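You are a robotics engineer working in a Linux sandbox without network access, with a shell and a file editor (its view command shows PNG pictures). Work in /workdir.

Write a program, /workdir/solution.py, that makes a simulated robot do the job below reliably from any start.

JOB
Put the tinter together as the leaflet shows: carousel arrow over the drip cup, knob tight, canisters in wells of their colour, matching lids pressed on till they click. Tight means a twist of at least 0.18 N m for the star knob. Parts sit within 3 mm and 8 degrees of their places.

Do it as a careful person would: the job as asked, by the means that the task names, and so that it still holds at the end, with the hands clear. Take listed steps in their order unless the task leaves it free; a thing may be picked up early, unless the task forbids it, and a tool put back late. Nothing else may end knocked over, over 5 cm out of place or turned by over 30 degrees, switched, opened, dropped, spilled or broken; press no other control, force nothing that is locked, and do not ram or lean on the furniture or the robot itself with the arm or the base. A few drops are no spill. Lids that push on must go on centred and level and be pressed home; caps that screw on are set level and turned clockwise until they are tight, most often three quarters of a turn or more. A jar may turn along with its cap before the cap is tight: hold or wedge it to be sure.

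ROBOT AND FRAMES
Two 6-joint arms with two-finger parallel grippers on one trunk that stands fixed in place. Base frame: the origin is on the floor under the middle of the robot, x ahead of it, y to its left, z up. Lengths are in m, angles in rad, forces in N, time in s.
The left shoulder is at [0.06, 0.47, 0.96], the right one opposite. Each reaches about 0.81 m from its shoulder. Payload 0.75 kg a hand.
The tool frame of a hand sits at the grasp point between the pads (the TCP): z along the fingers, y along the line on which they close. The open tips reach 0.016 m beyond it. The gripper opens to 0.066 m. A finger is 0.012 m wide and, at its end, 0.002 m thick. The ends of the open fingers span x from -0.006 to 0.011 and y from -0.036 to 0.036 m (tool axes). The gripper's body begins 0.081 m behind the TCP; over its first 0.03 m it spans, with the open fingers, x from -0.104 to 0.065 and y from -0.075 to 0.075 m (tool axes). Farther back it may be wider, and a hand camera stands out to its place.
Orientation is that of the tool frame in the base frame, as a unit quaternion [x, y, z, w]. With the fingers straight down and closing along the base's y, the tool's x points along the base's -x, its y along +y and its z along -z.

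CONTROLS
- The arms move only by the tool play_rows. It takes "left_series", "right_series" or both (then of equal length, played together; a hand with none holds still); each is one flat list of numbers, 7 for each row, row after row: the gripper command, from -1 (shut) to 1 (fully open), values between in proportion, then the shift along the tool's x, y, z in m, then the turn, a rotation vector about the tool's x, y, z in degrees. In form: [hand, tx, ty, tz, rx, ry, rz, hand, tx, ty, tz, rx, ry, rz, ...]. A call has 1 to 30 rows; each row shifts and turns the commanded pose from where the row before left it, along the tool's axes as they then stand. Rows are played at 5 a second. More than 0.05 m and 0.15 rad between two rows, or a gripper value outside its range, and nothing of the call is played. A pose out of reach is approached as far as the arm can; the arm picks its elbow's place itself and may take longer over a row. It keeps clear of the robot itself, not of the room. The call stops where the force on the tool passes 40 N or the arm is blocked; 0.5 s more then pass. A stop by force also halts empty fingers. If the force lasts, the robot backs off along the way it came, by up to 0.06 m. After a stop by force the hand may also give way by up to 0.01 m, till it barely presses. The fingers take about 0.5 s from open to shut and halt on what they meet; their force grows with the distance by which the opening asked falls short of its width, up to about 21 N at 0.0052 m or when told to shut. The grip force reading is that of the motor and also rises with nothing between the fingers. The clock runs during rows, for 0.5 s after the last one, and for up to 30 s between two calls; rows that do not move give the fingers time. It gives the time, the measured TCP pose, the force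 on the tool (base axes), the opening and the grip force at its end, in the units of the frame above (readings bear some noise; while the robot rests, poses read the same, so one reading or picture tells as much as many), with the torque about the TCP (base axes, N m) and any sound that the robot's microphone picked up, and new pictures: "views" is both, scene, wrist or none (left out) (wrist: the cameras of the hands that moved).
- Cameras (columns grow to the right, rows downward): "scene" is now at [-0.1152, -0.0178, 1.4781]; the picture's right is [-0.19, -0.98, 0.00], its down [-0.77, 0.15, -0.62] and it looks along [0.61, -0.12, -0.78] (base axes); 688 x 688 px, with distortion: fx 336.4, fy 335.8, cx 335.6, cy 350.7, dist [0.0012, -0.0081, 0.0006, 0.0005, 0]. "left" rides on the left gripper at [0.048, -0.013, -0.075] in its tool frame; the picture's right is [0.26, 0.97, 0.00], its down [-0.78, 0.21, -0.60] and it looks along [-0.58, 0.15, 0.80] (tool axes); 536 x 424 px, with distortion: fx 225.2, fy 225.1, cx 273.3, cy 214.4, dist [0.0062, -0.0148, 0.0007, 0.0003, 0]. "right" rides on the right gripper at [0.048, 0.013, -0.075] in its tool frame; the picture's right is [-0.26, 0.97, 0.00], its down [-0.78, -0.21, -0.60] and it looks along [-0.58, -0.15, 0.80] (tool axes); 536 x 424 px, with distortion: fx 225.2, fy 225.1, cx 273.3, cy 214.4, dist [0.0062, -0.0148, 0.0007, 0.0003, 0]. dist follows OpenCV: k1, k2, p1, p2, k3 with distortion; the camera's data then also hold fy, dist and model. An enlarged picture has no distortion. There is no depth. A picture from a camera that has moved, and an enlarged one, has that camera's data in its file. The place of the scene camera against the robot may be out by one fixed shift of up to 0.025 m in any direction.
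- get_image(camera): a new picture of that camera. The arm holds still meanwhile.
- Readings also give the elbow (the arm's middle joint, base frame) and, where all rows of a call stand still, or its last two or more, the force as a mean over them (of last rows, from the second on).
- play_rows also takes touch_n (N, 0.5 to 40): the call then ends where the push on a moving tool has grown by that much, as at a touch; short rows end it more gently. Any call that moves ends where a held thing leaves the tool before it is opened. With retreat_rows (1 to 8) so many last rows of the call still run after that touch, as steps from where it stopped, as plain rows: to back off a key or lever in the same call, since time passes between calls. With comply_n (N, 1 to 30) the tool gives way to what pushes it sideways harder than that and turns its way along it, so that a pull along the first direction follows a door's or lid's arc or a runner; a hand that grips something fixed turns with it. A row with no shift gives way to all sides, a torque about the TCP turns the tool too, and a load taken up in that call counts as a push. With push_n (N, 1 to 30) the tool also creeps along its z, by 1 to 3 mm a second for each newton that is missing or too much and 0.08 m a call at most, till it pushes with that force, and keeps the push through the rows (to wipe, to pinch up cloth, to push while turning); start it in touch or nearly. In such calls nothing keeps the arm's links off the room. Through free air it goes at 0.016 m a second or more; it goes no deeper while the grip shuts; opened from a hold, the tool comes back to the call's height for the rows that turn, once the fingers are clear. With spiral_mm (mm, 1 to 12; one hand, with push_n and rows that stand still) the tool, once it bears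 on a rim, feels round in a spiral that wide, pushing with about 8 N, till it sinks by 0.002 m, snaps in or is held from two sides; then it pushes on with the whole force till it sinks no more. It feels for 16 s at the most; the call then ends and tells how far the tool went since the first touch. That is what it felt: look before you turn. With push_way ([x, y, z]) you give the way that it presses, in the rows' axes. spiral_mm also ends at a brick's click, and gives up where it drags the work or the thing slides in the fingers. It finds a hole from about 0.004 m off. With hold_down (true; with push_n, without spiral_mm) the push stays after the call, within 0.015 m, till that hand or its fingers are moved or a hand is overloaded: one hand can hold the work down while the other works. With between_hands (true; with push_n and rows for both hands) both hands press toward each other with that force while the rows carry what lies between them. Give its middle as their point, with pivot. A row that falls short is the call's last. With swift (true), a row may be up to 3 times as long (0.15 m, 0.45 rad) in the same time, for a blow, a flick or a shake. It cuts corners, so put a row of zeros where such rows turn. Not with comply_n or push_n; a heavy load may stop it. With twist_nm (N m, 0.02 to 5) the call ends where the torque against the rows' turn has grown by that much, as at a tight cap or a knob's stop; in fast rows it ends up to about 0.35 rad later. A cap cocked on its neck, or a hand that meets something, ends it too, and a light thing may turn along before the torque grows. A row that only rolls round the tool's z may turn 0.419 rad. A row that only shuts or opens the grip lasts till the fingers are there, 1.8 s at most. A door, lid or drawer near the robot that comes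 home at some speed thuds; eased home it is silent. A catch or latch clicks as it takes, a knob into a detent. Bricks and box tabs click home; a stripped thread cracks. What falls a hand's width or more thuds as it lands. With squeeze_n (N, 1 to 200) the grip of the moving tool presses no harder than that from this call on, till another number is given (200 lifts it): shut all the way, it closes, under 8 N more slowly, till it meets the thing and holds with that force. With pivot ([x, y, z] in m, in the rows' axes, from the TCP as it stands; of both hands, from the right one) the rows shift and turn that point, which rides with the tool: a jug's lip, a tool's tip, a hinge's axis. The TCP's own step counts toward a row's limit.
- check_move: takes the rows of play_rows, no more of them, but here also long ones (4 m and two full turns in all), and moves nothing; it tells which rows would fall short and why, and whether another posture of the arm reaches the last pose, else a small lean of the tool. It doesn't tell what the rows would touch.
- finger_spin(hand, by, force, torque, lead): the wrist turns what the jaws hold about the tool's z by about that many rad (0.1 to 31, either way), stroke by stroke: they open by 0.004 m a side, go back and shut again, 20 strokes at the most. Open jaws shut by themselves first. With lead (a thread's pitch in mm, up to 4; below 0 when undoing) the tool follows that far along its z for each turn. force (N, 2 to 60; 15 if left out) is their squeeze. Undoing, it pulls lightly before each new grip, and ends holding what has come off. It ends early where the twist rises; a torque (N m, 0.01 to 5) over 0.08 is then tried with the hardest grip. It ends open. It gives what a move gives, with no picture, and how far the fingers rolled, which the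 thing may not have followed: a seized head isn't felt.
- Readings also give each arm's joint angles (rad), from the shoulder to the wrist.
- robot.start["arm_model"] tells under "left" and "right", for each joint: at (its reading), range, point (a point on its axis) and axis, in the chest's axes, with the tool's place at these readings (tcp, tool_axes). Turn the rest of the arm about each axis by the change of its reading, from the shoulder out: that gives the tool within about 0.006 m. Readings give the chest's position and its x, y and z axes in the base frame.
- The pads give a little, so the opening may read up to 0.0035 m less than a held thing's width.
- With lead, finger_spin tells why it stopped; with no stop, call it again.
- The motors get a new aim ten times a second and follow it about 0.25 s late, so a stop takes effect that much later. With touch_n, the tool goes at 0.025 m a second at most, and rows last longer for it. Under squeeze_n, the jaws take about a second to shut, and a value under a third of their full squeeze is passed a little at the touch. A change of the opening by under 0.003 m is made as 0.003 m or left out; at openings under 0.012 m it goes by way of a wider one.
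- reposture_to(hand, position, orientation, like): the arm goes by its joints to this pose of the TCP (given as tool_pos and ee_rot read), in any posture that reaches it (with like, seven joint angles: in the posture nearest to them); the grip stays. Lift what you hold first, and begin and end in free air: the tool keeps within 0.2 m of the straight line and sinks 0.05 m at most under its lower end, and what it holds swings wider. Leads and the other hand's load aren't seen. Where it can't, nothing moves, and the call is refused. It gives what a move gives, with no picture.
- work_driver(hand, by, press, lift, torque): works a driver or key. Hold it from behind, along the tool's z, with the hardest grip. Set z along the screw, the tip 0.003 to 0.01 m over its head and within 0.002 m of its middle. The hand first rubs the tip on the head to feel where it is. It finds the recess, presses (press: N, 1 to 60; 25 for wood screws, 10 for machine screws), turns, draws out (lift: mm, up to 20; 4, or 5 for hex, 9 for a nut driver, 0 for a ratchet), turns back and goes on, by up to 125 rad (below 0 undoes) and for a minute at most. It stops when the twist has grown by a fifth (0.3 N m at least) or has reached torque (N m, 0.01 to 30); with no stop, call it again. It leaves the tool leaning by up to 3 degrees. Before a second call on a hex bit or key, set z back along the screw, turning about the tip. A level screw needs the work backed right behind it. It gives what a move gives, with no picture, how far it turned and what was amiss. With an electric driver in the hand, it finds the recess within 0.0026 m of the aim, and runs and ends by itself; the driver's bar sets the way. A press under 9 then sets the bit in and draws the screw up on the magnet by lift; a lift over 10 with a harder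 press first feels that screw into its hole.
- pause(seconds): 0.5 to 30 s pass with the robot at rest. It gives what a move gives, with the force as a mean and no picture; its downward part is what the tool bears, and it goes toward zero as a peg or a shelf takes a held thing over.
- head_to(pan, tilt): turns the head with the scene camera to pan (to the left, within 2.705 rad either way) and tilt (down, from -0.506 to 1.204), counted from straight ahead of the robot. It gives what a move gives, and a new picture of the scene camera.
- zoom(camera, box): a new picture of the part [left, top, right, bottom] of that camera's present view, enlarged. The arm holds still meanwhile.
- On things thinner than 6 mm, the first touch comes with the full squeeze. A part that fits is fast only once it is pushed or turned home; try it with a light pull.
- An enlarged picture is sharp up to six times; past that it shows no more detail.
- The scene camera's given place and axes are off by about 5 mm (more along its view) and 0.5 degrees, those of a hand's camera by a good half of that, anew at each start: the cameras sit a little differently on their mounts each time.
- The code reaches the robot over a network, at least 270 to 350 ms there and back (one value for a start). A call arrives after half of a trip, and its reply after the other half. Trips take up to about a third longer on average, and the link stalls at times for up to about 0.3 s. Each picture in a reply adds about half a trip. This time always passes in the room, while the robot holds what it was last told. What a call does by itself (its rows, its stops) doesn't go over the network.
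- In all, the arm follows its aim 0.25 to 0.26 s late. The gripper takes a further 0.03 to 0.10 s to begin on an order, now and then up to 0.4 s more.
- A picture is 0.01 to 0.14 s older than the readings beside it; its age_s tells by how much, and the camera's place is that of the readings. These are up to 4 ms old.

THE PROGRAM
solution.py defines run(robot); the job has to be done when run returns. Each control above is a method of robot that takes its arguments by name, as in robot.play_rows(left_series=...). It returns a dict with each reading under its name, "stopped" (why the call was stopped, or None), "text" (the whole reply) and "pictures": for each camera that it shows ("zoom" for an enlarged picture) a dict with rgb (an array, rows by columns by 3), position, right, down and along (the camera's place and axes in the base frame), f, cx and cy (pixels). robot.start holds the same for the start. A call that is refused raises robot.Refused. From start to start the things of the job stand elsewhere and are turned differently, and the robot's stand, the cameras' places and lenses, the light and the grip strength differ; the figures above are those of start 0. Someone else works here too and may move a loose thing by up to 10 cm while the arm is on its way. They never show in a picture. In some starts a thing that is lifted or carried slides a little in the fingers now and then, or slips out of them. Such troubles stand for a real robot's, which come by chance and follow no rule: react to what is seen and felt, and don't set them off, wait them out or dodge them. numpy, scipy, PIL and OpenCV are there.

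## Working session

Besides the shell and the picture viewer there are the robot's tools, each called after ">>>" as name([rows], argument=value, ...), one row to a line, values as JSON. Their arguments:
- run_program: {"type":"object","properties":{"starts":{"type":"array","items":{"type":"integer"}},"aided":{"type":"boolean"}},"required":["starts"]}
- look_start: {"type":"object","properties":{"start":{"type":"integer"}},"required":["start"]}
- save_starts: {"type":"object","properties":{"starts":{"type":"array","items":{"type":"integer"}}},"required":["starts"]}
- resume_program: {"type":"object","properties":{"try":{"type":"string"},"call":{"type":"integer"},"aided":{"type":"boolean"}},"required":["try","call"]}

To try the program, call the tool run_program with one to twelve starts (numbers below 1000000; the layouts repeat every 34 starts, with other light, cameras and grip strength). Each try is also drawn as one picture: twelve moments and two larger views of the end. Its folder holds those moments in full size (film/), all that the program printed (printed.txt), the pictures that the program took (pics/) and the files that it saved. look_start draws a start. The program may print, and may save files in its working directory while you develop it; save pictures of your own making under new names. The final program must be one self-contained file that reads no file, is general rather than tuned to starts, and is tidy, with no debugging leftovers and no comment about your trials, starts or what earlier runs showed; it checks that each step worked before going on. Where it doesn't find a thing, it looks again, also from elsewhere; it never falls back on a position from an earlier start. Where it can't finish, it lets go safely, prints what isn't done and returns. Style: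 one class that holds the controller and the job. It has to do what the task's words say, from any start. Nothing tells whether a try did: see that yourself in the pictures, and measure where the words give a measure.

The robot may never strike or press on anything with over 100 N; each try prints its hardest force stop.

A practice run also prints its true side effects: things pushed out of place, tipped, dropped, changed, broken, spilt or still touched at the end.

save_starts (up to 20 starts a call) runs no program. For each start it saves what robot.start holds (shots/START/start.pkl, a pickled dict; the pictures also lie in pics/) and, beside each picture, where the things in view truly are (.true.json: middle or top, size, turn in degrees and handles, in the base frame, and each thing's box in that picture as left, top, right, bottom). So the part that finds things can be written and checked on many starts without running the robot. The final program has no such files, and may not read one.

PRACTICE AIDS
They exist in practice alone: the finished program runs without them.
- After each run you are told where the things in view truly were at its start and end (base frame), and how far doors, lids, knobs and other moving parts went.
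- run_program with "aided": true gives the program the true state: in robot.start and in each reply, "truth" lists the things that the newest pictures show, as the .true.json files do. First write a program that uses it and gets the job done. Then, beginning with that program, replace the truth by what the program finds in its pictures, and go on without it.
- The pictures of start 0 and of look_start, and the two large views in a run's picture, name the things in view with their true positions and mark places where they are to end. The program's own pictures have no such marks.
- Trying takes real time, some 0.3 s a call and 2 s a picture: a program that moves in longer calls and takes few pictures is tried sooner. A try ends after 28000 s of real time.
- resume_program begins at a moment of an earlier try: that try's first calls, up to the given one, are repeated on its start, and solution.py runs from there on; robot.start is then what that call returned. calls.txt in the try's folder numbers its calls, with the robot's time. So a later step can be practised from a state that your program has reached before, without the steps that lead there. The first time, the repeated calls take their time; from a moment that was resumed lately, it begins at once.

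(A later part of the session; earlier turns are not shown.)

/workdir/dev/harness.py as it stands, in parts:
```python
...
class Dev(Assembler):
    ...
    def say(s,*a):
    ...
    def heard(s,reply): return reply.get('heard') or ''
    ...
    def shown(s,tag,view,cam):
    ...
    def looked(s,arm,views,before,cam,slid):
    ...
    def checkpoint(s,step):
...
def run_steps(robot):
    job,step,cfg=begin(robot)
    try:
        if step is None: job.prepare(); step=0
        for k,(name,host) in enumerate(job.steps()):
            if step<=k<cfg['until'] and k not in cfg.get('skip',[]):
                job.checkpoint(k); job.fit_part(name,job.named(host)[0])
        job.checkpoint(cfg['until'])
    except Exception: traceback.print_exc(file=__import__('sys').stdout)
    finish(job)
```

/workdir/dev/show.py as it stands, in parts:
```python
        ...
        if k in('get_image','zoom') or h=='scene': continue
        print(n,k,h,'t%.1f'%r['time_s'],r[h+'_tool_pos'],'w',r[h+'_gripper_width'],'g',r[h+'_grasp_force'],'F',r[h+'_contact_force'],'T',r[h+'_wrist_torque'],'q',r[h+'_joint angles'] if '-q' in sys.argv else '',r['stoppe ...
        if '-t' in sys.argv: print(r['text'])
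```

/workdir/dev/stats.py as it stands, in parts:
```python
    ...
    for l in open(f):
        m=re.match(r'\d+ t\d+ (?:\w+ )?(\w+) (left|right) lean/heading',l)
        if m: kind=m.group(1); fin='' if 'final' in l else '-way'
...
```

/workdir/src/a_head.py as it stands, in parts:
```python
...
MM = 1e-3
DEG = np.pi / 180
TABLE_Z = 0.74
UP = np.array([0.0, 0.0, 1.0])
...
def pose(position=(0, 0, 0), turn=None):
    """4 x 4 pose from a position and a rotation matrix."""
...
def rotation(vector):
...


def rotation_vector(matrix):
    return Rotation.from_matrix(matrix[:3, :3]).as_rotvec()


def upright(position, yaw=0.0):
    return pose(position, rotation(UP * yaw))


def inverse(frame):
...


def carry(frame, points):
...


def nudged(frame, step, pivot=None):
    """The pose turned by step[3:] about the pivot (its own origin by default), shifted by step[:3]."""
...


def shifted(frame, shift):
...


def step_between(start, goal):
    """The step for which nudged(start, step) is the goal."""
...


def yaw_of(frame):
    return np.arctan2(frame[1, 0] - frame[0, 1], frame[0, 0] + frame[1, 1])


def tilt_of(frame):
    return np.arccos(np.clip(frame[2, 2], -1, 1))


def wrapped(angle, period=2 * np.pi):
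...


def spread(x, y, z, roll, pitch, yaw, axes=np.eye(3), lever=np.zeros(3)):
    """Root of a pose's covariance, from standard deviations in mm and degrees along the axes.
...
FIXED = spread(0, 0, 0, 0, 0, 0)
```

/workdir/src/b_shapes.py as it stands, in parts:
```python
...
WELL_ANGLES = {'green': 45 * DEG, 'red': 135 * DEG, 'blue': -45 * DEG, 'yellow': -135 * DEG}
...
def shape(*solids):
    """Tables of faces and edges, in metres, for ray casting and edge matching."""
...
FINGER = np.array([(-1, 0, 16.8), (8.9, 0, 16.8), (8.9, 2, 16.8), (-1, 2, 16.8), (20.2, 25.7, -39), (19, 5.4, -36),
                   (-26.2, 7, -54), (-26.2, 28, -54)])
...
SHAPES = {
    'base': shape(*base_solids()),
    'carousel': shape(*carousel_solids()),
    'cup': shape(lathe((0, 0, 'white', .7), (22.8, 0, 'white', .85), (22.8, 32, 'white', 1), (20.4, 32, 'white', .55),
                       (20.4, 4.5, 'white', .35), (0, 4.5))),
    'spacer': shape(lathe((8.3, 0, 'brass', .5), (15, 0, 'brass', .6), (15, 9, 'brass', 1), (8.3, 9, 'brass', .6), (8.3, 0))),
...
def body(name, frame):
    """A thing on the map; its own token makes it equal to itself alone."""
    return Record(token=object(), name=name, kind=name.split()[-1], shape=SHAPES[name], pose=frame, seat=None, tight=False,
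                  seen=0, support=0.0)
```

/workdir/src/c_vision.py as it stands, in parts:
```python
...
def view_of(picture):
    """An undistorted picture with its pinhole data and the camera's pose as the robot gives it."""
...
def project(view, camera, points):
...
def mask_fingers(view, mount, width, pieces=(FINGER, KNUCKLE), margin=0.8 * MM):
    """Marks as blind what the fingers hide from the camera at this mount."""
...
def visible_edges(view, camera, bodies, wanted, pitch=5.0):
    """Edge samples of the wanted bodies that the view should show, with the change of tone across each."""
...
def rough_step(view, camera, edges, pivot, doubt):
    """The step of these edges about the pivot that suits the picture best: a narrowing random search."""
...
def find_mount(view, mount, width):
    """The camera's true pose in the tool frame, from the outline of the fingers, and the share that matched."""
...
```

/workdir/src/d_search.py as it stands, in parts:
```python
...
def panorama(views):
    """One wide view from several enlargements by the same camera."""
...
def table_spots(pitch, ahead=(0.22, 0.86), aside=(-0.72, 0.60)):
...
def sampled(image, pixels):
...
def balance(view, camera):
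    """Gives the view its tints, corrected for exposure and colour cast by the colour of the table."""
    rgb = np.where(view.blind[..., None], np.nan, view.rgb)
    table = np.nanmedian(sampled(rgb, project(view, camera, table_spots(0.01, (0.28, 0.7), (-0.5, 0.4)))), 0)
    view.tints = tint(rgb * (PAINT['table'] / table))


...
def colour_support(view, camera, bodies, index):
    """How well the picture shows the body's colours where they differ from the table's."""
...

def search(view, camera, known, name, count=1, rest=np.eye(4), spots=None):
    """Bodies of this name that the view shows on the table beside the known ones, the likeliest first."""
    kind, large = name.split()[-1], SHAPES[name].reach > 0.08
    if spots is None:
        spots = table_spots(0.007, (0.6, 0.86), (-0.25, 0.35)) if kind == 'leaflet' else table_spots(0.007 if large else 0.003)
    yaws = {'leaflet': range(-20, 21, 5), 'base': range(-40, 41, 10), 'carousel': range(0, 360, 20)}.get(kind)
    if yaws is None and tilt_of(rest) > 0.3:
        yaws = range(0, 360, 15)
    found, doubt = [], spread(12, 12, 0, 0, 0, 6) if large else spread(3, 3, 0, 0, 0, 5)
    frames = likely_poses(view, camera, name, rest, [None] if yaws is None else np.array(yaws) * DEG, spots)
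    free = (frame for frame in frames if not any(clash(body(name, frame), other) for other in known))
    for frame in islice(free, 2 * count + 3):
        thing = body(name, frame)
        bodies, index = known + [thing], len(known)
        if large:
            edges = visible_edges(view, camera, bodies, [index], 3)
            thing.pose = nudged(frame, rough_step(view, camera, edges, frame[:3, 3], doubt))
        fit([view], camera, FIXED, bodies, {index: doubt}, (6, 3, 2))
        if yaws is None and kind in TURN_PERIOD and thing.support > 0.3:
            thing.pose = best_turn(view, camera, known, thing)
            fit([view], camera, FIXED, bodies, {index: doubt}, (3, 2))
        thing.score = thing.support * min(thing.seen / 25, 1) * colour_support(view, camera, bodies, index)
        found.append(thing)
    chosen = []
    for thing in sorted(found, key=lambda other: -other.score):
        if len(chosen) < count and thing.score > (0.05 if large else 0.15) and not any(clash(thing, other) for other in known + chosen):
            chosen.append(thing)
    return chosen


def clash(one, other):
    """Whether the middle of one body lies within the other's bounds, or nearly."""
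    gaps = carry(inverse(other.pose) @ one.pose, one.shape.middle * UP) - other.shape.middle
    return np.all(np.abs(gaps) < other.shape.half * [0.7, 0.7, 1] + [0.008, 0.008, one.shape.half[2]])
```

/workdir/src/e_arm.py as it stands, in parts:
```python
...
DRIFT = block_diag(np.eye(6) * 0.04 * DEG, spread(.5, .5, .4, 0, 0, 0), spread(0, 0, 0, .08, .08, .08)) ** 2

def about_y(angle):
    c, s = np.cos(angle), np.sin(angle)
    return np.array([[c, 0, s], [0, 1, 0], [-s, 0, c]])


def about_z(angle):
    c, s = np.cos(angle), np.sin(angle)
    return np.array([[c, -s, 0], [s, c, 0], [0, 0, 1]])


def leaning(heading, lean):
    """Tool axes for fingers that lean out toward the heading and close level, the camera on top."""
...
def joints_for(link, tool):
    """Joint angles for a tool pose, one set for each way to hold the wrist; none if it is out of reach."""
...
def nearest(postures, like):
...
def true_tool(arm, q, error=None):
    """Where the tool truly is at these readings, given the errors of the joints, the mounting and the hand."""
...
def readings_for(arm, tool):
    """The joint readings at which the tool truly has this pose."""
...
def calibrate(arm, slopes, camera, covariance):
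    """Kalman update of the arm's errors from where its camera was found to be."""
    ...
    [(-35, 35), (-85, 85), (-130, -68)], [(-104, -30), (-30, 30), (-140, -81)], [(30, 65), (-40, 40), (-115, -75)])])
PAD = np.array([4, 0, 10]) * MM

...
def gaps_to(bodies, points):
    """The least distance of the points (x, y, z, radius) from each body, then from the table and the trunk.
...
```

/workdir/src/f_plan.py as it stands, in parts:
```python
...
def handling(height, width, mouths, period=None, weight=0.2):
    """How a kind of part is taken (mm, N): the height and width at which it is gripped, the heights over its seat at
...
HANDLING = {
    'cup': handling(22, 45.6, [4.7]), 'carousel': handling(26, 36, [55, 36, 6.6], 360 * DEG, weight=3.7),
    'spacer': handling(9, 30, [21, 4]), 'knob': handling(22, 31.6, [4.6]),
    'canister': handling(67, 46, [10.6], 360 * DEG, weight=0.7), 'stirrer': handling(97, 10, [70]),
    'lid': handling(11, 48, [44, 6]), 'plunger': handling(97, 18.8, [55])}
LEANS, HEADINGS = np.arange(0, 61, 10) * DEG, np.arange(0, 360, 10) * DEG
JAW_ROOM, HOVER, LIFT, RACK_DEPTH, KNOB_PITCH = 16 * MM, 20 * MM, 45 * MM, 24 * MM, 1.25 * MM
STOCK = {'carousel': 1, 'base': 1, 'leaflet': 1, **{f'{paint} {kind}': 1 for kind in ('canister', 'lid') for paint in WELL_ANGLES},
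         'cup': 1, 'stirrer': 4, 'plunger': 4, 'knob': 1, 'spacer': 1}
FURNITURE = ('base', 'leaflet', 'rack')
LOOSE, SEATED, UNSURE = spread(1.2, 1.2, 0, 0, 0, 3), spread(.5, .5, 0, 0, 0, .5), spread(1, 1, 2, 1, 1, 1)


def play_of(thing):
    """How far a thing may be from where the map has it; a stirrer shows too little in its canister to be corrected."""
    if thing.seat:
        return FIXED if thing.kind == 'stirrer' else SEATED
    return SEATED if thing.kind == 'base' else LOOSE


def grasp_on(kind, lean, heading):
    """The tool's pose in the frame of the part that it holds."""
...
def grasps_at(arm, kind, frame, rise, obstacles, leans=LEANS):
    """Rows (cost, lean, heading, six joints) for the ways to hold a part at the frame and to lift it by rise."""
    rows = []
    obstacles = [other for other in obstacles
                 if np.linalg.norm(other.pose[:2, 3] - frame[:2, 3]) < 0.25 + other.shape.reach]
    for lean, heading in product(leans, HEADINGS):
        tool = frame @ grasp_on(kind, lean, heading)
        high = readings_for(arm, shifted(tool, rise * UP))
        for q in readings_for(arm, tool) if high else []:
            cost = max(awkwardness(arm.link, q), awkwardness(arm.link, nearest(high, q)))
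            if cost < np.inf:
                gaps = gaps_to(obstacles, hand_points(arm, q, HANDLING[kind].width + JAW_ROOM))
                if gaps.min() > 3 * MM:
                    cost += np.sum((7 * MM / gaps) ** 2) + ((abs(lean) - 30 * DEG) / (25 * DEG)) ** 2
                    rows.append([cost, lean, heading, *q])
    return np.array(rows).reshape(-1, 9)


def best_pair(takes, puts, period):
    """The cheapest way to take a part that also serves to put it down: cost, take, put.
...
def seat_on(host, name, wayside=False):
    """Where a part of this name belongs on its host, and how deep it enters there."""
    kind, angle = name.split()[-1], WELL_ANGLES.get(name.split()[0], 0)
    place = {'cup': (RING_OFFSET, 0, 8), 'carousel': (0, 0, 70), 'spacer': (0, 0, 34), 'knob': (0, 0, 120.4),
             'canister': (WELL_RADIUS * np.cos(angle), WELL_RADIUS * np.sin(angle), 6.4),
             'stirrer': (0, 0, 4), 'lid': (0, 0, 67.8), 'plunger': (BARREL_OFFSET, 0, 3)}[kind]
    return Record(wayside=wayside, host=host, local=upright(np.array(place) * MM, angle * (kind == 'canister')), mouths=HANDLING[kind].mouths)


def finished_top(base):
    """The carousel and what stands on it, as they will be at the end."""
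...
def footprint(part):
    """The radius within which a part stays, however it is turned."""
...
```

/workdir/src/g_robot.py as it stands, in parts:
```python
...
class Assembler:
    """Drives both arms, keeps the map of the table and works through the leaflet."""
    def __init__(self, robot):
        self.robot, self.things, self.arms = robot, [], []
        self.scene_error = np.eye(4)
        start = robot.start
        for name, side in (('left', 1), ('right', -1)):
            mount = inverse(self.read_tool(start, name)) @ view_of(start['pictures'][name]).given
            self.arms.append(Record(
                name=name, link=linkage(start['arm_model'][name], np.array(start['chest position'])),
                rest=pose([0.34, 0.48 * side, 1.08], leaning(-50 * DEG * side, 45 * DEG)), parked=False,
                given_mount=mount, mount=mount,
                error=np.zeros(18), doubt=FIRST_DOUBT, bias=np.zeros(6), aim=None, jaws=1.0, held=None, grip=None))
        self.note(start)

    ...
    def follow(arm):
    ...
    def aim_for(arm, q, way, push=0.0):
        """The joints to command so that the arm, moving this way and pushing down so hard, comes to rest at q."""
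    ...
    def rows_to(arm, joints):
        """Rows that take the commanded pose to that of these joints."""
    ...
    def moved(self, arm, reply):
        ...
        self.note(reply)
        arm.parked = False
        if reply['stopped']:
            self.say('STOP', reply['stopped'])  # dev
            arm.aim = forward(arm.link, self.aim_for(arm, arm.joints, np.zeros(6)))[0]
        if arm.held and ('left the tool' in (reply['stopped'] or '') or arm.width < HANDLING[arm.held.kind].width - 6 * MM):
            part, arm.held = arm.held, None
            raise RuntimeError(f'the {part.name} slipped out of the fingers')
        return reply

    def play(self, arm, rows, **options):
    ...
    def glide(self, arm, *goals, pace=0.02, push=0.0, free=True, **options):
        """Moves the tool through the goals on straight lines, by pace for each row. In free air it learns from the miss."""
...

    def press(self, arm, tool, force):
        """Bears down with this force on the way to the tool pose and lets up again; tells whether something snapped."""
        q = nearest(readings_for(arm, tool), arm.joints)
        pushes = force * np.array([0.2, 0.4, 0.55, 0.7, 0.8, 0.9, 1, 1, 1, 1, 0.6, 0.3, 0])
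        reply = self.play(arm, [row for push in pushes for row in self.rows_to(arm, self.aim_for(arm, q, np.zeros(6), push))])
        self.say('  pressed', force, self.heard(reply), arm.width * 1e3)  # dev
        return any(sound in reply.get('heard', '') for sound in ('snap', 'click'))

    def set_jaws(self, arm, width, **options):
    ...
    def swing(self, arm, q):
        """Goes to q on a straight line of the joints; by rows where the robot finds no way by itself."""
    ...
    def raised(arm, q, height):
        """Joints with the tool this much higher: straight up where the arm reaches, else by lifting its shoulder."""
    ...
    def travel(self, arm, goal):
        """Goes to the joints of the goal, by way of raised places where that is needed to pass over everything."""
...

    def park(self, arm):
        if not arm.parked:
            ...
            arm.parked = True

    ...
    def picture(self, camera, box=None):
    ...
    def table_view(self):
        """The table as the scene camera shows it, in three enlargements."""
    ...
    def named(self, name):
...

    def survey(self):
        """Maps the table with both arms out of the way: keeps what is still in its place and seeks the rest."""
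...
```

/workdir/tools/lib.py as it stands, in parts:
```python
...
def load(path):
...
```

```bash
cd /workdir && cp -r src dev/src_v1 && python - <<'E'
def sub(p,*pairs):
    s=open(p).read()
    for a,b in pairs:
        assert s.count(a)==1,(p,a,s.count(a))
        s=s.replace(a,b)
    open(p,'w').write(s)

sub('src/a_head.py',("""def rotation_vector(matrix):""","""def about_y(angle):
    c, s = np.cos(angle), np.sin(angle)
    return np.array([[c, 0, s], [0, 1, 0], [-s, 0, c]])


def about_z(angle):
    c, s = np.cos(angle), np.sin(angle)
    return np.array([[c, -s, 0], [s, c, 0], [0, 0, 1]])


def rotation_vector(matrix):"""),
("return pose(position, rotation(UP * yaw))","return pose(position, about_z(yaw))"),
("""def yaw_of(frame):
    return np.arctan2(frame[1, 0] - frame[0, 1], frame[0, 0] + frame[1, 1])


def tilt_of(frame):
    return np.arccos(np.clip(frame[2, 2], -1, 1))
""","""def stands(frame):
    return frame[2, 2] > 0.9
"""))
sub('src/e_arm.py',("""def about_y(angle):
    c, s = np.cos(angle), np.sin(angle)
    return np.array([[c, 0, s], [0, 1, 0], [-s, 0, c]])


def about_z(angle):
    c, s = np.cos(angle), np.sin(angle)
    return np.array([[c, -s, 0], [s, c, 0], [0, 0, 1]])


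""",""),
("PAD = np.array([4, 0, 10]) * MM","PAD, FINGERTIP = np.array([4, 0, 10]) * MM, FINGER[0] * MM"))
sub('src/b_shapes.py',("""    return Record(token=object(), name=name, kind=name.split()[-1], shape=SHAPES[name], pose=frame, seat=None, tight=False,
                  seen=0, support=0.0)""","""    return Record(token=object(), name=name, kind=name.split()[-1], shape=SHAPES[name], pose=frame, seat=None, fast=False,
                  seen=0, support=0.0, missed=False, excused=False)


def lying(foot, middle, slope=0.0, roll=0.0):
    \"\"\"A part on its side: the height of its foot and the way to its middle (mm), its axis' slope and its roll about that.\"\"\"
    return pose(np.array([-middle, 0, foot]) * MM, about_y((90 - slope) * DEG) @ about_z(roll * DEG))


def flipped(height):
    return pose(height * MM * UP, about_y(np.pi))


FALLEN = {'cup': [lying(22.8, 16), flipped(32)], 'spacer': [lying(15, 4.5)], 'knob': [lying(12.3, 14, 8), flipped(27.4)],
          'canister': [lying(23, 37, roll=68.5), lying(23, 37, roll=-68.5), flipped(73.8)],
          'stirrer': [lying(19.8, 54, -8.2, roll) for roll in (90, 50, 130)], 'lid': [lying(24, 8), flipped(16)],
          'plunger': [lying(6.4, 53, 1.9)]}"""))
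sub('src/d_search.py',("if yaws is None and tilt_of(rest) > 0.3:","if abs(rest[2, 2]) < 0.5:"),
("def search(view, camera, known, name, count=1, rest=np.eye(4), spots=None):","def search(view, camera, known, name, count, rest):"),
("""    if spots is None:
        spots = table_spots(0.007, (0.6, 0.86), (-0.25, 0.35)) if kind == 'leaflet' else table_spots(0.007 if large else 0.003)
""","""    spots = table_spots(0.007, (0.6, 0.86), (-0.25, 0.35)) if kind == 'leaflet' else table_spots(0.007 if large else 0.003)
    spots = spots[np.all(np.abs(project(view, camera, spots) / view.blind.shape[::-1] - 0.5) < 0.5, 1)]
"""),
("""    chosen = []
    for thing in sorted(found, key=lambda other: -other.score):
        if len(chosen) < count and thing.score > (0.05 if large else 0.15) and not any(clash(thing, other) for other in known + chosen):
            chosen.append(thing)
    return chosen
""","""    return [thing for thing in found if thing.score > (0.05 if large else 0.15)]


def best_apart(found, known, count):
    \"\"\"The likeliest of the bodies that were found, so far as they clash with nothing. Fallen ones are less likely.\"\"\"
    chosen = []
    for thing in sorted(found, key=lambda other: -other.score * (1 if stands(other.pose) else 0.8)):
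        if len(chosen) < count and not any(clash(thing, other) for other in known + chosen):
            chosen.append(thing)
    return chosen
"""),
('''    """Bodies of this name that the view shows on the table beside the known ones, the likeliest first."""''','''    """Bodies of this name that the view may show beside the known ones, resting like this on the table, with scores."""'''),
("""    gaps = carry(inverse(other.pose) @ one.pose, one.shape.middle * UP) - other.shape.middle
""","""    if (one.kind, other.kind) == ('plunger', 'rack'):
        return False
    gaps = carry(inverse(other.pose) @ one.pose, one.shape.middle * UP) - other.shape.middle
"""),
("""    return np.all(np.abs(gaps) < other.shape.half * [0.7, 0.7, 1] + [0.008, 0.008, one.shape.half[2]])""",
"""    depth = one.shape.half[2] if stands(one.pose) and stands(other.pose) else 0.008
    return np.all(np.abs(gaps) < other.shape.half * [0.7, 0.7, 1] + [0.008, 0.008, depth])"""),
("table = np.nanmedian(sampled(rgb, project(view, camera, table_spots(0.01, (0.28, 0.7), (-0.5, 0.4)))), 0)",
 "table = np.nanmedian(sampled(rgb, project(view, camera, table_spots(0.01, (0.28, 0.76), (-0.6, 0.5)))), 0)"))
sub('src/f_plan.py',("'lid': handling(11, 48, [44, 6])","'lid': handling(11, 48, [44, 6.8])"),
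("LEANS, HEADINGS = np.arange(0, 61, 10) * DEG, np.arange(0, 360, 10) * DEG",
 "LEANS, ANY_LEAN, HEADINGS = np.arange(0, 61, 10) * DEG, np.arange(-170, 181, 10) * DEG, np.arange(0, 360, 10) * DEG"),
("""        tool = frame @ grasp_on(kind, lean, heading)
        high =""","""        tool = frame @ grasp_on(kind, lean, heading)
        slant, roll = np.arccos(np.clip(-tool[2, 2], -1, 1)), np.arcsin(abs(tool[2, 1]) * 0.999)
        if slant > 65 * DEG or roll > 35 * DEG:
            continue
        high ="""),
("((abs(lean) - 30 * DEG) / (25 * DEG)) ** 2","((slant - 30 * DEG) / (25 * DEG)) ** 2 + (roll / (15 * DEG)) ** 2"),
("""    return Record(wayside=wayside, host=host, local=upright(np.array(place) * MM, angle * (kind == 'canister')), mouths=HANDLING[kind].mouths)
""","""    local = upright(np.array(place) * MM, angle * (kind == 'canister'))
    return Record(wayside=wayside, host=host, local=local, mouths=HANDLING[kind].mouths, depth=HANDLING[kind].mouths[0])


def seat_at(frame, depth=0.0):
    \"\"\"A place on the table, or this deep in the rack, where a part rests for a while.\"\"\"
    return Record(wayside=True, host=None, local=frame, mouths=[depth] if depth else [], depth=depth)


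def pose_of(seat):
    return seat.local if seat.host is None else seat.host.pose @ seat.local
"""),
("""    \"\"\"The radius within which a part stays, however it is turned.\"\"\"""","""    \"\"\"The radius within which a standing part stays, however it is turned.\"\"\""""))

s=open('src/g_robot.py').read()
i=s.index("    def survey(self):")
s=s[:i]+'''    def forget(self, thing):
        self.things.remove(thing)
        self.last_seen[thing.name] = thing.pose[:3, 3]

    def seek(self, view, camera, names, doubted=()):
        """Adds the missing things of these names that the view shows, standing or fallen, except for doubted sightings."""
        for name in names:
            kind, missing, found = name.split()[-1], STOCK[name] - len(self.named(name)), []
            for rest in [pose(UP * 6 * MM * (kind == 'plunger'))] + FALLEN.get(kind, []):
                clear = [thing for thing in found if stands(thing.pose) and (thing.score > 0.4 or name not in self.last_seen)]
                if len(best_apart(clear, self.things, missing)) < missing:
                    found += search(view, camera, self.things, name, missing, rest)
            if name in self.last_seen and missing:  # dev
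                self.say('  seek', name, *[(round(t.score, 2), np.round(t.pose[:3, 3], 3).tolist(), round(t.pose[2, 2], 1)) for t in sorted(found, key=lambda t: -t.score)[:4]])  # dev
            self.things += [thing for thing in best_apart(found, self.things, missing)
                            if not any(np.allclose(thing.pose[:3, 2:], other.pose[:3, 2:], atol=[0.2, 0.004]) for other in doubted)]

    def map_afresh(self, view, camera):
        """Finds everything, and from that the camera's true pose."""
        for names in (('carousel', 'base'), STOCK):
            self.seek(view, camera, names)
            spreads = dict.fromkeys(range(len(self.things)), spread(20, 20, 0, 0, 0, 5))
            camera, _ = fit([view], camera, spread(0, 0, 15, .5, .5, 0), self.things, spreads, (5, 4, 3, 2))
        return camera

    def check_map(self, view, camera):
        """Forgets what is no longer in its place; returns the camera's true pose."""
        spreads = {index: play_of(thing) for index, thing in enumerate(self.things)}
        camera, _ = fit([view], camera, spread(1, 1, 1, .1, .1, .1), self.things, spreads, (3, 2))
        scores = [thing.support * colour_support(view, camera, self.things, index) for index, thing in enumerate(self.things)]
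        for thing, score in list(zip(self.things, scores)):
            self.say('  survey', thing.name, int(thing.seen), thing.support, score, bool(thing.seat))  # dev
            thing.excused, thing.missed = thing.excused or thing.missed, False
            if is_loose(thing) and score < 0.12 and thing.seen > 12:
                self.forget(thing)
        return camera

    def survey(self):
        """Maps the table with both arms out of the way: keeps what is still in its place and seeks the rest."""
        for arm in self.arms:
            self.park(arm)
        view = self.table_view()
        camera = self.scene_error @ view.given
        balance(view, camera)
        camera = self.check_map(view, camera) if self.things else self.map_afresh(view, camera)
        self.scene_error = camera @ inverse(view.given)
        self.seek(view, camera, STOCK, self.doubted)
        places = [plunger.pose[:2, 3] for plunger in self.named('plunger') if stands(plunger.pose)]
        if len(places) > 1 and not self.named('rack'):
            along = np.linalg.svd(places - np.mean(places, 0))[2][0]
            self.things.append(body('rack', upright([*np.mean(places, 0), TABLE_Z], np.arctan2(along[1], along[0]) + np.pi / 2)))
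        self.shown('survey', view, camera)  # dev

    def scout(self, name):
        """Looks for a missing thing with the hands' cameras: from over its last place first, then over the rest of the table."""
        last = self.last_seen.get(name, np.array([0.5, 0, TABLE_Z]))
        spots = table_spots(0.22, (0.3, 0.8), (-0.55, 0.5))
        for spot in [last, *sorted(spots, key=lambda other: np.linalg.norm(other - last))]:
            aloft = pose([*spot[:2], TABLE_Z + 0.21])
            ways = [(way, arm) for arm in self.arms for way in grasps_at(arm, 'lid', aloft, 0, self.things, LEANS[3:])]
            if ways:
                way, arm = min(ways, key=lambda option: option[0][0])
                self.park(self.other(arm))
                self.travel(arm, way[3:])
                self.set_jaws(arm, 66 * MM)
                view, camera = self.look(arm)
                balance(view, camera)
                self.seek(view, camera, [name])
                self.shown('scout', view, camera)  # dev
                if len(self.named(name)) == STOCK[name]:
                    return

    def find_camera(self, arm):
        """Finds how the hand's camera sits, and then where the arm truly is."""
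        view = self.picture(arm.name)
        mount, support = find_mount(view, arm.mount, arm.width)
        self.say('mount', arm.name, step_between(arm.mount, mount) * 1e3, support)  # dev
        arm.mount = mount
        self.look(arm)

    def look(self, arm, unsure=None):
        """Corrects the arm, the things in view and the held part's place in the fingers from the hand's camera.

        The height and tilt of the unsure part are measured too. Returns the view and the camera's pose."""
        view = self.picture(arm.name)
        mask_fingers(view, arm.mount, arm.width)
        arm.joints = nearest(joints_for(arm.link, view.given @ inverse(arm.given_mount)) or [arm.joints], arm.joints)
        self.follow(arm)
        camera = arm.tool @ arm.mount
        arm.doubt = arm.doubt + DRIFT
        slopes = np.transpose([step_between(camera, true_tool(arm, arm.joints, arm.error + change) @ arm.mount)
                               for change in 1e-5 * np.eye(18)]) / 1e-5
        doubt = np.linalg.cholesky(slopes @ arm.doubt @ slopes.T)
        spreads = {index: UNSURE if thing is unsure else play_of(thing) for index, thing in enumerate(self.things)
                   if thing is not arm.held and thing.kind != 'leaflet'}
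        before = camera  # dev
        if np.linalg.norm(doubt[:3]) > 2 * MM:
            edges = visible_edges(view, camera, self.things, spreads)
            camera = nudged(camera, -rough_step(view, camera, edges, camera[:3, 3], doubt))
            if arm.held:
                arm.held.pose = camera @ inverse(arm.mount) @ arm.grip
        camera, covariance = fit([view], camera, doubt, self.things, spreads, (7, 4, 2, 2))
        calibrate(arm, slopes, camera, covariance)
        self.follow(arm)
        for thing in self.things:
            thing.missed |= is_loose(thing) and thing is not arm.held and not thing.excused and thing.seen > 30 and thing.support < 0.05
        old = arm.held and arm.held.pose  # dev
        if arm.held:
            self.find_held(arm, view, camera)
        self.looked(arm, [view], before, camera, step_between(old, arm.held.pose) if arm.held else 0)  # dev
        return view, camera

    def find_held(self, arm, view, camera):
        """Measures how the part sits in the fingers; if it isn't seen where it was, it is sought farther down."""
        part, start, trials = arm.held, arm.held.pose, []
        axes = np.column_stack([np.cross(arm.tool[:3, 1], start[:3, 2]), arm.tool[:3, 1], start[:3, 2]])
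        slide = spread(1.5, .4, 1, .3, 1, 2, axes, -HANDLING[part.kind].height * start[:3, 2])
        for drop in np.array([0, 3, 6, 9, 13, 18]) * MM:
            part.pose = shifted(start, -drop * UP)
            fit([view], camera, FIXED, self.things, {self.things.index(part): slide}, (7, 4, 2, 2))
            trials.append((part.support - 0.2 * (drop > 0), part.pose))
            if trials[0][0] > 0.5 or part.seen < 9:
                break
        part.pose = max(trials, key=lambda trial: trial[0])[1]
        arm.grip = inverse(arm.tool) @ part.pose
'''
open('src/g_robot.py','w').write(s)
sub('src/g_robot.py',("""        self.scene_error = np.eye(4)
""","""        self.scene_error, self.last_seen, self.doubted = np.eye(4), {}, []
        self.sounds, self.twists = '', []
"""),
("""        arm.parked = False
        if reply['stopped']:""","""        arm.parked = False
        self.sounds += reply.get('heard') or ''
        if reply['stopped']:"""),
("""            part, arm.held = arm.held, None
""","""            part, arm.held = arm.held, None
            self.forget(part)
"""),
("""    def press(self, arm, tool, force):
        \"\"\"Bears down with this force on the way to the tool pose and lets up again; tells whether something snapped.\"\"\"""",
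"""    def press(self, arm, tool, force):
        \"\"\"Bears down with this force at the tool pose and lets up again, all in one call so that no sound is missed.\"\"\""""),
("""        reply = self.play(arm, [row for push in pushes for row in self.rows_to(arm, self.aim_for(arm, q, np.zeros(6), push))])
        self.say('  pressed', force, self.heard(reply), arm.width * 1e3)  # dev
        return any(sound in reply.get('heard', '') for sound in ('snap', 'click'))
""","""        self.play(arm, [row for push in pushes for row in self.rows_to(arm, self.aim_for(arm, q, np.zeros(6), push))])
        self.say('  pressed', force, self.sounds, step_between(tool, arm.tool) * 1e3)  # dev
"""),
("""    def park(self, arm):""","""    def other(self, arm):
        return self.arms[arm is self.arms[0]]

    def park(self, arm):"""))
sub('src/f_plan.py',("""def play_of(thing):""","""def is_loose(thing):
    \"\"\"Whether this is a part that has yet to be fitted.\"\"\"
    return thing.kind in HANDLING and (thing.seat is None or thing.seat.wayside)


def play_of(thing):"""),
("FURNITURE = ('base', 'leaflet', 'rack')\n",""))
E
cat > src/h_job.py <<'E'

    # ---- planning

    def places_for(self, part, seat):
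        """For each arm, the ways to hold the part at the seat."""
        frame = pose_of(seat)
        obstacles = [thing for thing in self.things if thing is not part] + [body(part.name, frame)]
        leans = LEANS if stands(part.pose) else ANY_LEAN
        return {arm.name: grasps_at(arm, part.kind, frame, seat.depth + HOVER, obstacles, leans) for arm in self.arms}

    def takes(self, parts):
        """For each arm and part, the ways to take it."""
        return [(arm, part, grasps_at(arm, part.kind, part.pose, LIFT, self.things, LEANS if stands(part.pose) else ANY_LEAN))
                for arm in self.arms for part in parts]

    def free_spots(self, part, radius, near=(0.3, 0.0)):
        """A few places on the table with this much room for the part, the nearest first."""
        spots = table_spots(0.02, (0.3, 0.7), (-0.5, 0.45))
        others, chosen = [thing for thing in self.things if thing is not part], []
        if part.kind != 'carousel':
            others += finished_top(self.named('base')[0])[:1]
        for spot in spots[np.argsort(np.linalg.norm(spots[:, :2] - near, axis=1))]:
            if len(chosen) < 5 and all(np.linalg.norm(spot - other) > 0.05 for other in chosen):
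                if gaps_to(others, np.array([[*spot + z * UP, radius] for z in (0.005, 0.07)]))[:-2].min() > 0:
                    chosen.append(spot)
        return chosen

    def waysides(self, part):
        """Seats where the part can stand for a while; a plunger stands only in a barrel."""
        if part.kind == 'plunger':
            taken = [other.seat.host for other in self.named('plunger') if other.seat]
            return [seat_on(host, 'plunger', wayside=True) for host in self.things if host.kind == 'canister' and host not in taken]
        return [seat_at(upright(spot)) for spot in self.free_spots(part, footprint(part) + 0.02)]

    @staticmethod
    def moves(takes, puts, seat, extra=0.0):
        """The best move to the seat for each of the takes: (cost, take, put, arm, part, seat)."""
        pairs = [best_pair(ways, puts[arm.name], HANDLING[part.kind].period) for arm, part, ways in takes]
        return [(cost + extra, take, put, arm, part, seat) for (cost, take, put), (arm, part, _) in zip(pairs, takes)]

    def plan(self, parts, seat):
        """Moves toward the seat for the parts, a fallen one first; by way of a wayside if no one grasp serves well."""
        parts = [part for part in parts if not stands(part.pose)][:1] or parts
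        part, takes, period = parts[0], self.takes(parts), HANDLING[parts[0].kind].period
        puts = self.places_for(part, seat)
        moves = self.moves(takes, {name: ways[ways[:, 1] >= 0] for name, ways in puts.items()}, seat)
        if min(move[0] for move in moves) > 9:
            for wayside in self.waysides(part):
                stops = self.places_for(part, wayside)
                for turn in HEADINGS if period else [0]:
                    turned = {name: ways - turn * np.eye(9)[2] for name, ways in stops.items()}
                    onward = min(best_pair(turned[name], puts[name], period)[0] for name in puts)
                    stop = Record(**{**vars(wayside), 'local': wayside.local @ upright([0, 0, 0], turn)})
                    moves += self.moves(takes, turned, stop, 3 + (onward if stands(part.pose) else min(onward, 8)))
        if min(move[0] for move in moves) > 25 and not stands(part.pose):
            moves += self.plan_laying(part, takes)
        return moves

    def plan_laying(self, part, takes):
        """Moves that lay a fallen part down elsewhere, turned so that it can be stood up from there."""
        moves = []
        for spot in self.free_spots(part, part.shape.reach + 0.03)[:2]:
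            for rest, yaw in product(FALLEN[part.kind][:1 + (part.kind == 'canister')], HEADINGS[::3]):
                stop = seat_at(upright(spot, yaw) @ rest)
                puts = self.places_for(part, stop)
                onward = min(ways[np.abs(ways[:, 1]) < 61 * DEG, 0].min(initial=np.inf) for ways in puts.values())
                moves += self.moves(takes, puts, stop, 20 + 2 * onward)
        return moves

    def plan_strokes(self, knob):
        """The arm, the first grasp and the angle of the best stroke for turning the knob."""
        options = []
        for arm in self.arms:
            ways = grasps_at(arm, 'knob', knob.pose, LIFT, self.things, np.r_[-LEANS[2:], LEANS[2:]])
            for way in ways:
                last, cost = way, way[0]
                for angle in HEADINGS[1:13]:
                    onward = ways[(ways[:, 1] == way[1]) & (np.abs(wrapped(ways[:, 2] - way[2] + angle)) < DEG)
                                  & (np.abs(ways[:, 3:] - last[3:]).max(1) < 0.45)]
                    if not len(onward):
                        break
                    last, cost = onward[0], max(cost, onward[0, 0])
                    options.append((cost + 8 / angle, arm, way, angle))
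        if not options:
            raise RuntimeError('no hand can turn the knob')
        return min(options, key=lambda option: option[0])[1:]

    def in_the_way(self):
        """A loose part that the finished carousel would hit or leave out of reach, if there is one."""
        top = finished_top(self.named('base')[0])
        for part in self.things:
            gap = np.linalg.norm(part.pose[:2, 3] - top[0].pose[:2, 3]) - footprint(top[0]) - footprint(part)
            if is_loose(part) and part.kind not in ('carousel', 'plunger') and gap < 0.06:
                costs = [grasps_at(arm, part.kind, part.pose, LIFT, self.things + top)[:, 0].min(initial=99) for arm in self.arms]
                if gap < 0.012 or min(costs) > 3:
                    return part
        return None

    # ---- taking and putting

    def approach(self, arm, part, tool, like, opening):
        """Brings the open hand down to the part, to the pose that tool() gives, looking on the way."""
        self.park(self.other(arm))
        self.travel(arm, nearest(readings_for(arm, shifted(tool(), LIFT * UP)), like))
        self.set_jaws(arm, opening)
        for heights in ([0.022], [0.008, 0]):
            self.look(arm)
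            if is_loose(part) and part.seen > 8 and part.support < 0.25:
                self.doubted.append(part)
                self.forget(part)
                raise RuntimeError(f'the {part.name} is not where it was')
            if any(thing.missed for thing in self.things):
                raise RuntimeError('something has been moved')
            self.glide(arm, *(shifted(tool(), height * UP) for height in heights), pace=0.012)

    def take(self, arm, part, way):
        """Grips the part and lifts it."""
        data = HANDLING[part.kind]

        def grasp():
            tool = part.pose @ grasp_on(part.kind, *way[1:3])
            tips = carry(tool, [FINGER[k] * MM + [0, side * (data.width + JAW_ROOM) / 2, 0] for k in (0, 1) for side in (1, -1)])
            return shifted(tool, max(TABLE_Z - tips[:, 2].min(), 0) * UP)

        self.approach(arm, part, grasp, way[3:], data.width + JAW_ROOM)
        self.set_jaws(arm, 0, squeeze_n=200)
        self.say('  width %.1f' % (arm.width * 1e3), 'miss', step_between(grasp(), arm.tool) * 1e3, int(part.seen), part.support)  # dev
        if abs(arm.width - data.width) > 5 * MM:
            raise RuntimeError(f'the fingers missed the {part.name}')
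        grip = inverse(arm.tool) @ part.pose
        arm.held, arm.grip = part, shifted(grip, [0, -carry(grip, data.height * UP)[1], 0])
        home = part.seat or seat_at(part.pose, RACK_DEPTH * (part.kind == 'plunger' and stands(part.pose)))
        arm.home, part.seat, self.sounds = (home, 0, way[3:]), None, ''
        self.look(arm)
        self.glide(arm, shifted(arm.tool, 0.01 * UP), shifted(arm.tool, max(LIFT, home.depth + HOVER) * UP), pace=0.012)
        self.look(arm)

    def put(self, arm, seat, turn, like):
        """Brings the held part to the seat, lowers it in stage by stage and lets go; where it catches, it aims anew."""
        part = arm.held

        def frame():
            return pose_of(seat) @ upright([0, 0, 0], turn)

        def over(height, aside=0.0):
            return shifted(frame(), height * UP + aside) @ inverse(arm.grip)

        def height():
            return part.pose[2, 3] - frame()[2, 3]

        self.travel(arm, nearest(readings_for(arm, over(seat.depth + HOVER)), like))
        self.look(arm)
        self.glide(arm, over(seat.depth + 8 * MM), pace=8 * MM)
        self.look(arm)
        for mouth in seat.mouths:
            for attempt in range(13):
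                aside = about_z(2.4 * attempt)[0] * 0.7 * MM * np.sqrt(max(attempt - 1, 0))
                if attempt or mouth < seat.depth:
                    self.glide(arm, over(mouth + 6 * MM, aside), pace=8 * MM, free=False)
                    self.look(arm)
                self.say('  above', mouth * 1e3, step_between(frame(), part.pose) * 1e3)  # dev
                self.glide(arm, over(mouth + 2 * MM, aside), over(mouth - 6 * MM, aside), pace=3 * MM, free=False)
                self.look(arm)
                self.say('  PECK', part.name, mouth * 1e3, attempt, step_between(frame(), part.pose) * 1e3)  # dev
                if height() < max(mouth - 3 * MM, mouth / 2) + 0.15 * MM * attempt:
                    break
            else:
                raise RuntimeError(f'the {part.name} does not go into its place')
        for push in (3, 6):
            self.glide(arm, over(min(height(), 8 * MM)), over(0), pace=6 * MM, free=False, push=push)
            self.look(arm)
            self.say('  seen', step_between(frame(), part.pose) * 1e3)  # dev
            if height() < 2.5 * MM:
                break
        if height() > 12 * MM:
            raise RuntimeError(f'the {part.name} does not go home')
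        self.let_go(arm, seat, frame())

    def let_go(self, arm, seat, frame):
        """Opens the hand, lifts it clear and checks that the part has stayed; the black parts show too little for that."""
        part = arm.held
        self.glide(arm, arm.tool, free=False)
        arm.held, part.seat, part.pose = None, seat if seat.host else None, frame
        self.set_jaws(arm, HANDLING[part.kind].width + JAW_ROOM)
        self.glide(arm, shifted(arm.tool, 0.01 * UP), shifted(arm.tool, LIFT * UP), pace=0.012)
        self.look(arm, part)
        miss, part.pose = step_between(frame, part.pose), frame
        self.say('  left', miss * 1e3, int(part.seen), part.support)  # dev
        if part.kind not in ('knob', 'stirrer') and seat.host:
            if part.seen > 8 and (part.support < 0.25 or miss[2] > 4.5 * MM):
                part.seat = Record(**{**vars(seat), 'wayside': True})
                raise RuntimeError(f'the {part.name} does not sit in its place')
            part.pose = nudged(frame, miss * [1, 1, 0, 0, 0, 1])

    def make(self, moves):
        """Makes the cheapest of the moves."""
        cost, take, put, arm, part, seat = min(moves, key=lambda move: move[0], default=(np.inf,) * 6)
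        if cost == np.inf:
            raise RuntimeError('no hand can bring the part to its place')
        self.say(part.name, arm.name, 'lean/heading', take[1:3] / DEG, put[2] / DEG, 'cost', take[0], put[0], seat.local[:3, 3] * 1e3 if seat.wayside else 'final')  # dev
        self.take(arm, part, take)
        self.put(arm, seat, put[2] - take[2], put[3:])

    # ---- fastening

    def tighten(self, knob):
        """Turns the knob clockwise, stroke by stroke, till the pads slip on it at well over the twist that is asked."""
        arm, way, angle = self.plan_strokes(knob)
        self.say('strokes', arm.name, way[1:3] / DEG, angle / DEG, way[0], way[3:])  # dev
        axes, spacer, twists = knob.pose[:3, :3], self.named('spacer')[0], self.twists

        def grasp(turn=0.0):
            return pose(knob.pose[:3, 3], axes) @ grasp_on('knob', way[1], way[2] - turn)

        def gap():
            return knob.pose[2, 3] - spacer.pose[2, 3] - 2 * spacer.shape.half[2]

        self.approach(arm, knob, grasp, way[3:], HANDLING['knob'].width + JAW_ROOM)
        turns = np.linspace(0, angle, int(angle / 0.12) + 2)
        for _ in range(int(20 * np.pi / angle)):
            self.set_jaws(arm, 0, squeeze_n=25)
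            if abs(arm.width - HANDLING['knob'].width) > 5 * MM:
                raise RuntimeError('the fingers missed the knob')
            reply = self.glide(arm, *map(grasp, turns[1:]), free=False, push=1)
            twists.append(reply[arm.name + '_wrist_torque'][2])
            self.say('stroke', len(twists), arm.width * 1e3, reply[arm.name + '_grasp_force'], step_between(grasp(angle), arm.tool) * 1e3, 'T', np.array(reply[arm.name + '_wrist_torque']) * 100, self.heard(reply))  # dev
            knob.pose = shifted(knob.pose, -min(angle / (2 * np.pi) * KNOB_PITCH, gap()) * UP)
            self.set_jaws(arm, 40 * MM)
            self.glide(arm, *map(grasp, turns[-2::-1]))
            if len(twists) > 4 and min(twists[-2:]) > np.median(twists) + 0.2:
                break
        else:
            raise RuntimeError('the knob does not get tight')
        self.glide(arm, shifted(arm.tool, 0.01 * UP), shifted(arm.tool, LIFT * UP), pace=0.012)
        self.say('  gap', gap() * 1e3)  # dev
        knob.pose, knob.fast = shifted(knob.pose, -gap() * UP), True

    def press_home(self, lid):
        """Presses the lid with a fingertip on each side of the stirrer, harder each time, till it is heard to snap."""
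        ways = [(way[0] + np.abs(way[3:] - arm.joints).sum(), arm, way) for arm, _, ways in self.takes([lid]) for way in ways]
        if not ways:
            raise RuntimeError(f'no hand can press the {lid.name}')
        _, arm, way = min(ways, key=lambda option: option[0])
        axes = lid.pose[:3, :3] @ leaning(way[2], way[1])

        def tips(height):
            return pose(lid.pose[:3, 3] + (2 * lid.shape.half[2] + height) * UP - axes @ FINGERTIP, axes)

        self.approach(arm, lid, lambda: tips(5 * MM), way[3:], 20 * MM)
        for force in (25, 34, 44, 56):
            self.press(arm, tips(0), force)
            lid.fast = 'snap' in self.sounds or 'click' in self.sounds
            if lid.fast:
                break
        self.glide(arm, tips(10 * MM), tips(LIFT), pace=0.012)
        if not lid.fast:
            raise RuntimeError(f'the {lid.name} does not click')

    # ---- the job

    def fitted(self, name, host):
        """The part of this name that sits on the host, if there is one."""
        return next((part for part in self.named(name) if not is_loose(part) and part.seat.host.name == host), None)

    def done(self, name, host):
        part = self.fitted(name, host)
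        if name == 'knob' and part and self.cfg.get('loose'):  # dev
            return True  # dev
        return part is not None and (part.fast or part.kind not in ('knob', 'lid'))

    def advance(self, name, host):
        """Makes one move toward having a part of this name fitted to the host."""
        for needed in (host, name):
            if len(self.named(needed)) < STOCK[needed]:
                self.scout(needed)
        fitted, parts = self.fitted(name, host), [part for part in self.named(name) if is_loose(part)]
        if fitted:
            (self.tighten if name == 'knob' else self.press_home)(fitted)
        elif not parts or not self.named(host):
            raise RuntimeError(f'the {host if parts else name} is not to be seen')
        elif name == 'carousel' and (part := self.in_the_way()):
            takes, spots = self.takes([part]), self.free_spots(part, footprint(part) + 0.045, part.pose[:2, 3])
            stops = [seat_at(upright(spot)) for spot in spots]
            self.make([move for stop in stops for move in self.moves(takes, self.places_for(part, stop), stop)])
        else:
            self.make(self.plan(parts, seat_on(self.named(host)[0], name)))

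    def withdraw(self, arm):
        """After a mishap: puts back what the hand holds, or failing that lets it go where it is, and lifts the hand clear."""
        if arm.held:
            try:
                self.swing(arm, self.raised(arm, arm.joints, HANDLING[arm.held.kind].mouths[0] + HOVER))
                self.put(arm, *arm.home)
            except RuntimeError as mishap:  # dev
                self.say('MISHAP', 'in withdrawing', mishap)  # dev
                if arm.held:
                    self.forget(arm.held)
                arm.held = None
        if not arm.parked:
            self.set_jaws(arm, arm.width + JAW_ROOM)
            self.swing(arm, self.raised(arm, arm.joints, LIFT))

    def fit_part(self, name, host):
        """Fits one part of this name to the host; after a mishap it maps the table anew and tries again."""
        self.doubted, trouble = [], None
        for _ in range(12):
            try:
                if trouble:
                    for arm in self.arms:
                        self.withdraw(arm)
                    self.survey()
                self.advance(name, host)
                trouble = None
            except RuntimeError as mishap:
                self.say('MISHAP', mishap)  # dev
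                trouble = mishap
            if self.done(name, host) and not trouble:
                return
        raise RuntimeError(trouble or f'the {name} could not be brought to its place')

    def prepare(self):
        self.survey()
        for arm in self.arms:
            self.find_camera(arm)

    def steps(self):
        """The leaflet's steps in order: a part's name and the name of what it goes on."""
        steps = [('cup', 'base'), ('carousel', 'base'), ('spacer', 'carousel'), ('knob', 'base')]
        steps += [(paint + ' canister', 'carousel') for paint in WELL_ANGLES]
        for name in ('stirrer', '{} lid', 'plunger'):
            steps += [(name.format(paint), paint + ' canister') for paint in WELL_ANGLES]
        return steps
E
python - <<'E'
p='/workdir/src/h_job.py'; s=open(p).read()
s=s.replace("""                    self.survey()
                self.advance(name, host)
                trouble = None""","""                    self.survey()
                trouble = None
                if not self.done(name, host):
                    self.advance(name, host)""")
open(p,'w').write(s)
p='/workdir/dev/harness.py'; s=open(p).read()
s=s.replace("job.fit_part(name,job.named(host)[0])","job.fit_part(name,host)").replace("        job.checkpoint(cfg['until'])\n","        job.checkpoint(cfg['until']); job.survey(); print('END', [n for n,h in job.steps()[:cfg['until']] if not job.done(n,h)])\n")
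open(p,'w').write(s)
E
cat > solution.py <<'E'
exec(open('/workdir/dev/harness.py').read())
def run(robot): run_steps(robot)
E
echo '{"until":20}' > dev/cfg.json
cat > dev/t_survey.py <<'E'
exec(open('/workdir/dev/harness.py').read())
import sys
run=sys.argv[1]; n=int(sys.argv[2])
st=pickle.load(open('/workdir/shots/2/start.pkl','rb'))
class R: start=st
j=Dev.__new__(Dev); j.robot=type('P',(),dict(n=0,last={'time_s':0},start=st))(); 
Assembler.__init__(j,j.robot)
fs=sorted(glob.glob('/workdir/runs/%s/pics/*zoom.png'%run))[n:n+3]; print(fs)
view=panorama([view_of(load(f[:-4])) for f in fs]); cam=view.given; balance(view,cam)
t=time.time(); cam=j.map_afresh(view,cam); print(time.time()-t)
for b in j.things: print(b.name,b.pose[:3,3],round(b.score,2),round(b.pose[2,2],1))
E
cd /tmp && python /workdir/dev/t_survey.py 020_start104 0
```

```text
['/workdir/runs/020_start104/pics/004_zoom.png', '/workdir/runs/020_start104/pics/005_zoom.png', '/workdir/runs/020_start104/pics/006_zoom.png']
11.51311707496643
carousel [0.5026 0.1377 0.74  ] 0.17 1.0
base [ 0.5447 -0.1246  0.74  ] 0.4 1.0
leaflet [0.6926 0.0413 0.74  ] 0.29 1.0
green canister [ 0.4056 -0.3444  0.74  ] 0.48 1.0
red canister [ 0.4206 -0.418   0.74  ] 0.61 1.0
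blue canister [ 0.3081 -0.3964  0.74  ] 0.53 1.0
yellow canister [ 0.3842 -0.2639  0.74  ] 0.57 1.0
green lid [ 0.5339 -0.479   0.74  ] 0.55 1.0
red lid [ 0.5481 -0.3438  0.74  ] 0.74 1.0
blue lid [ 0.4922 -0.2454  0.74  ] 0.61 1.0
yellow lid [ 0.5134 -0.5539  0.74  ] 0.63 1.0
cup [0.4215 0.3228 0.74  ] 0.53 1.0
stirrer [ 0.6113 -0.2459  0.74  ] 0.47 1.0
stirrer [ 0.6074 -0.4276  0.74  ] 0.44 1.0
stirrer [ 0.6454 -0.362   0.74  ] 0.43 1.0
stirrer [ 0.6494 -0.5123  0.74  ] 0.41 1.0
plunger [ 0.7347 -0.4288  0.746 ] 0.49 1.0
plunger [ 0.7486 -0.3807  0.746 ] 0.45 1.0
plunger [ 0.7625 -0.3325  0.746 ] 0.42 1.0
plunger [ 0.7764 -0.2844  0.746 ] 0.39 1.0
knob [0.6961 0.3132 0.74  ] 0.3 1.0
spacer [0.5213 0.3413 0.74  ] 0.39 1.0
```

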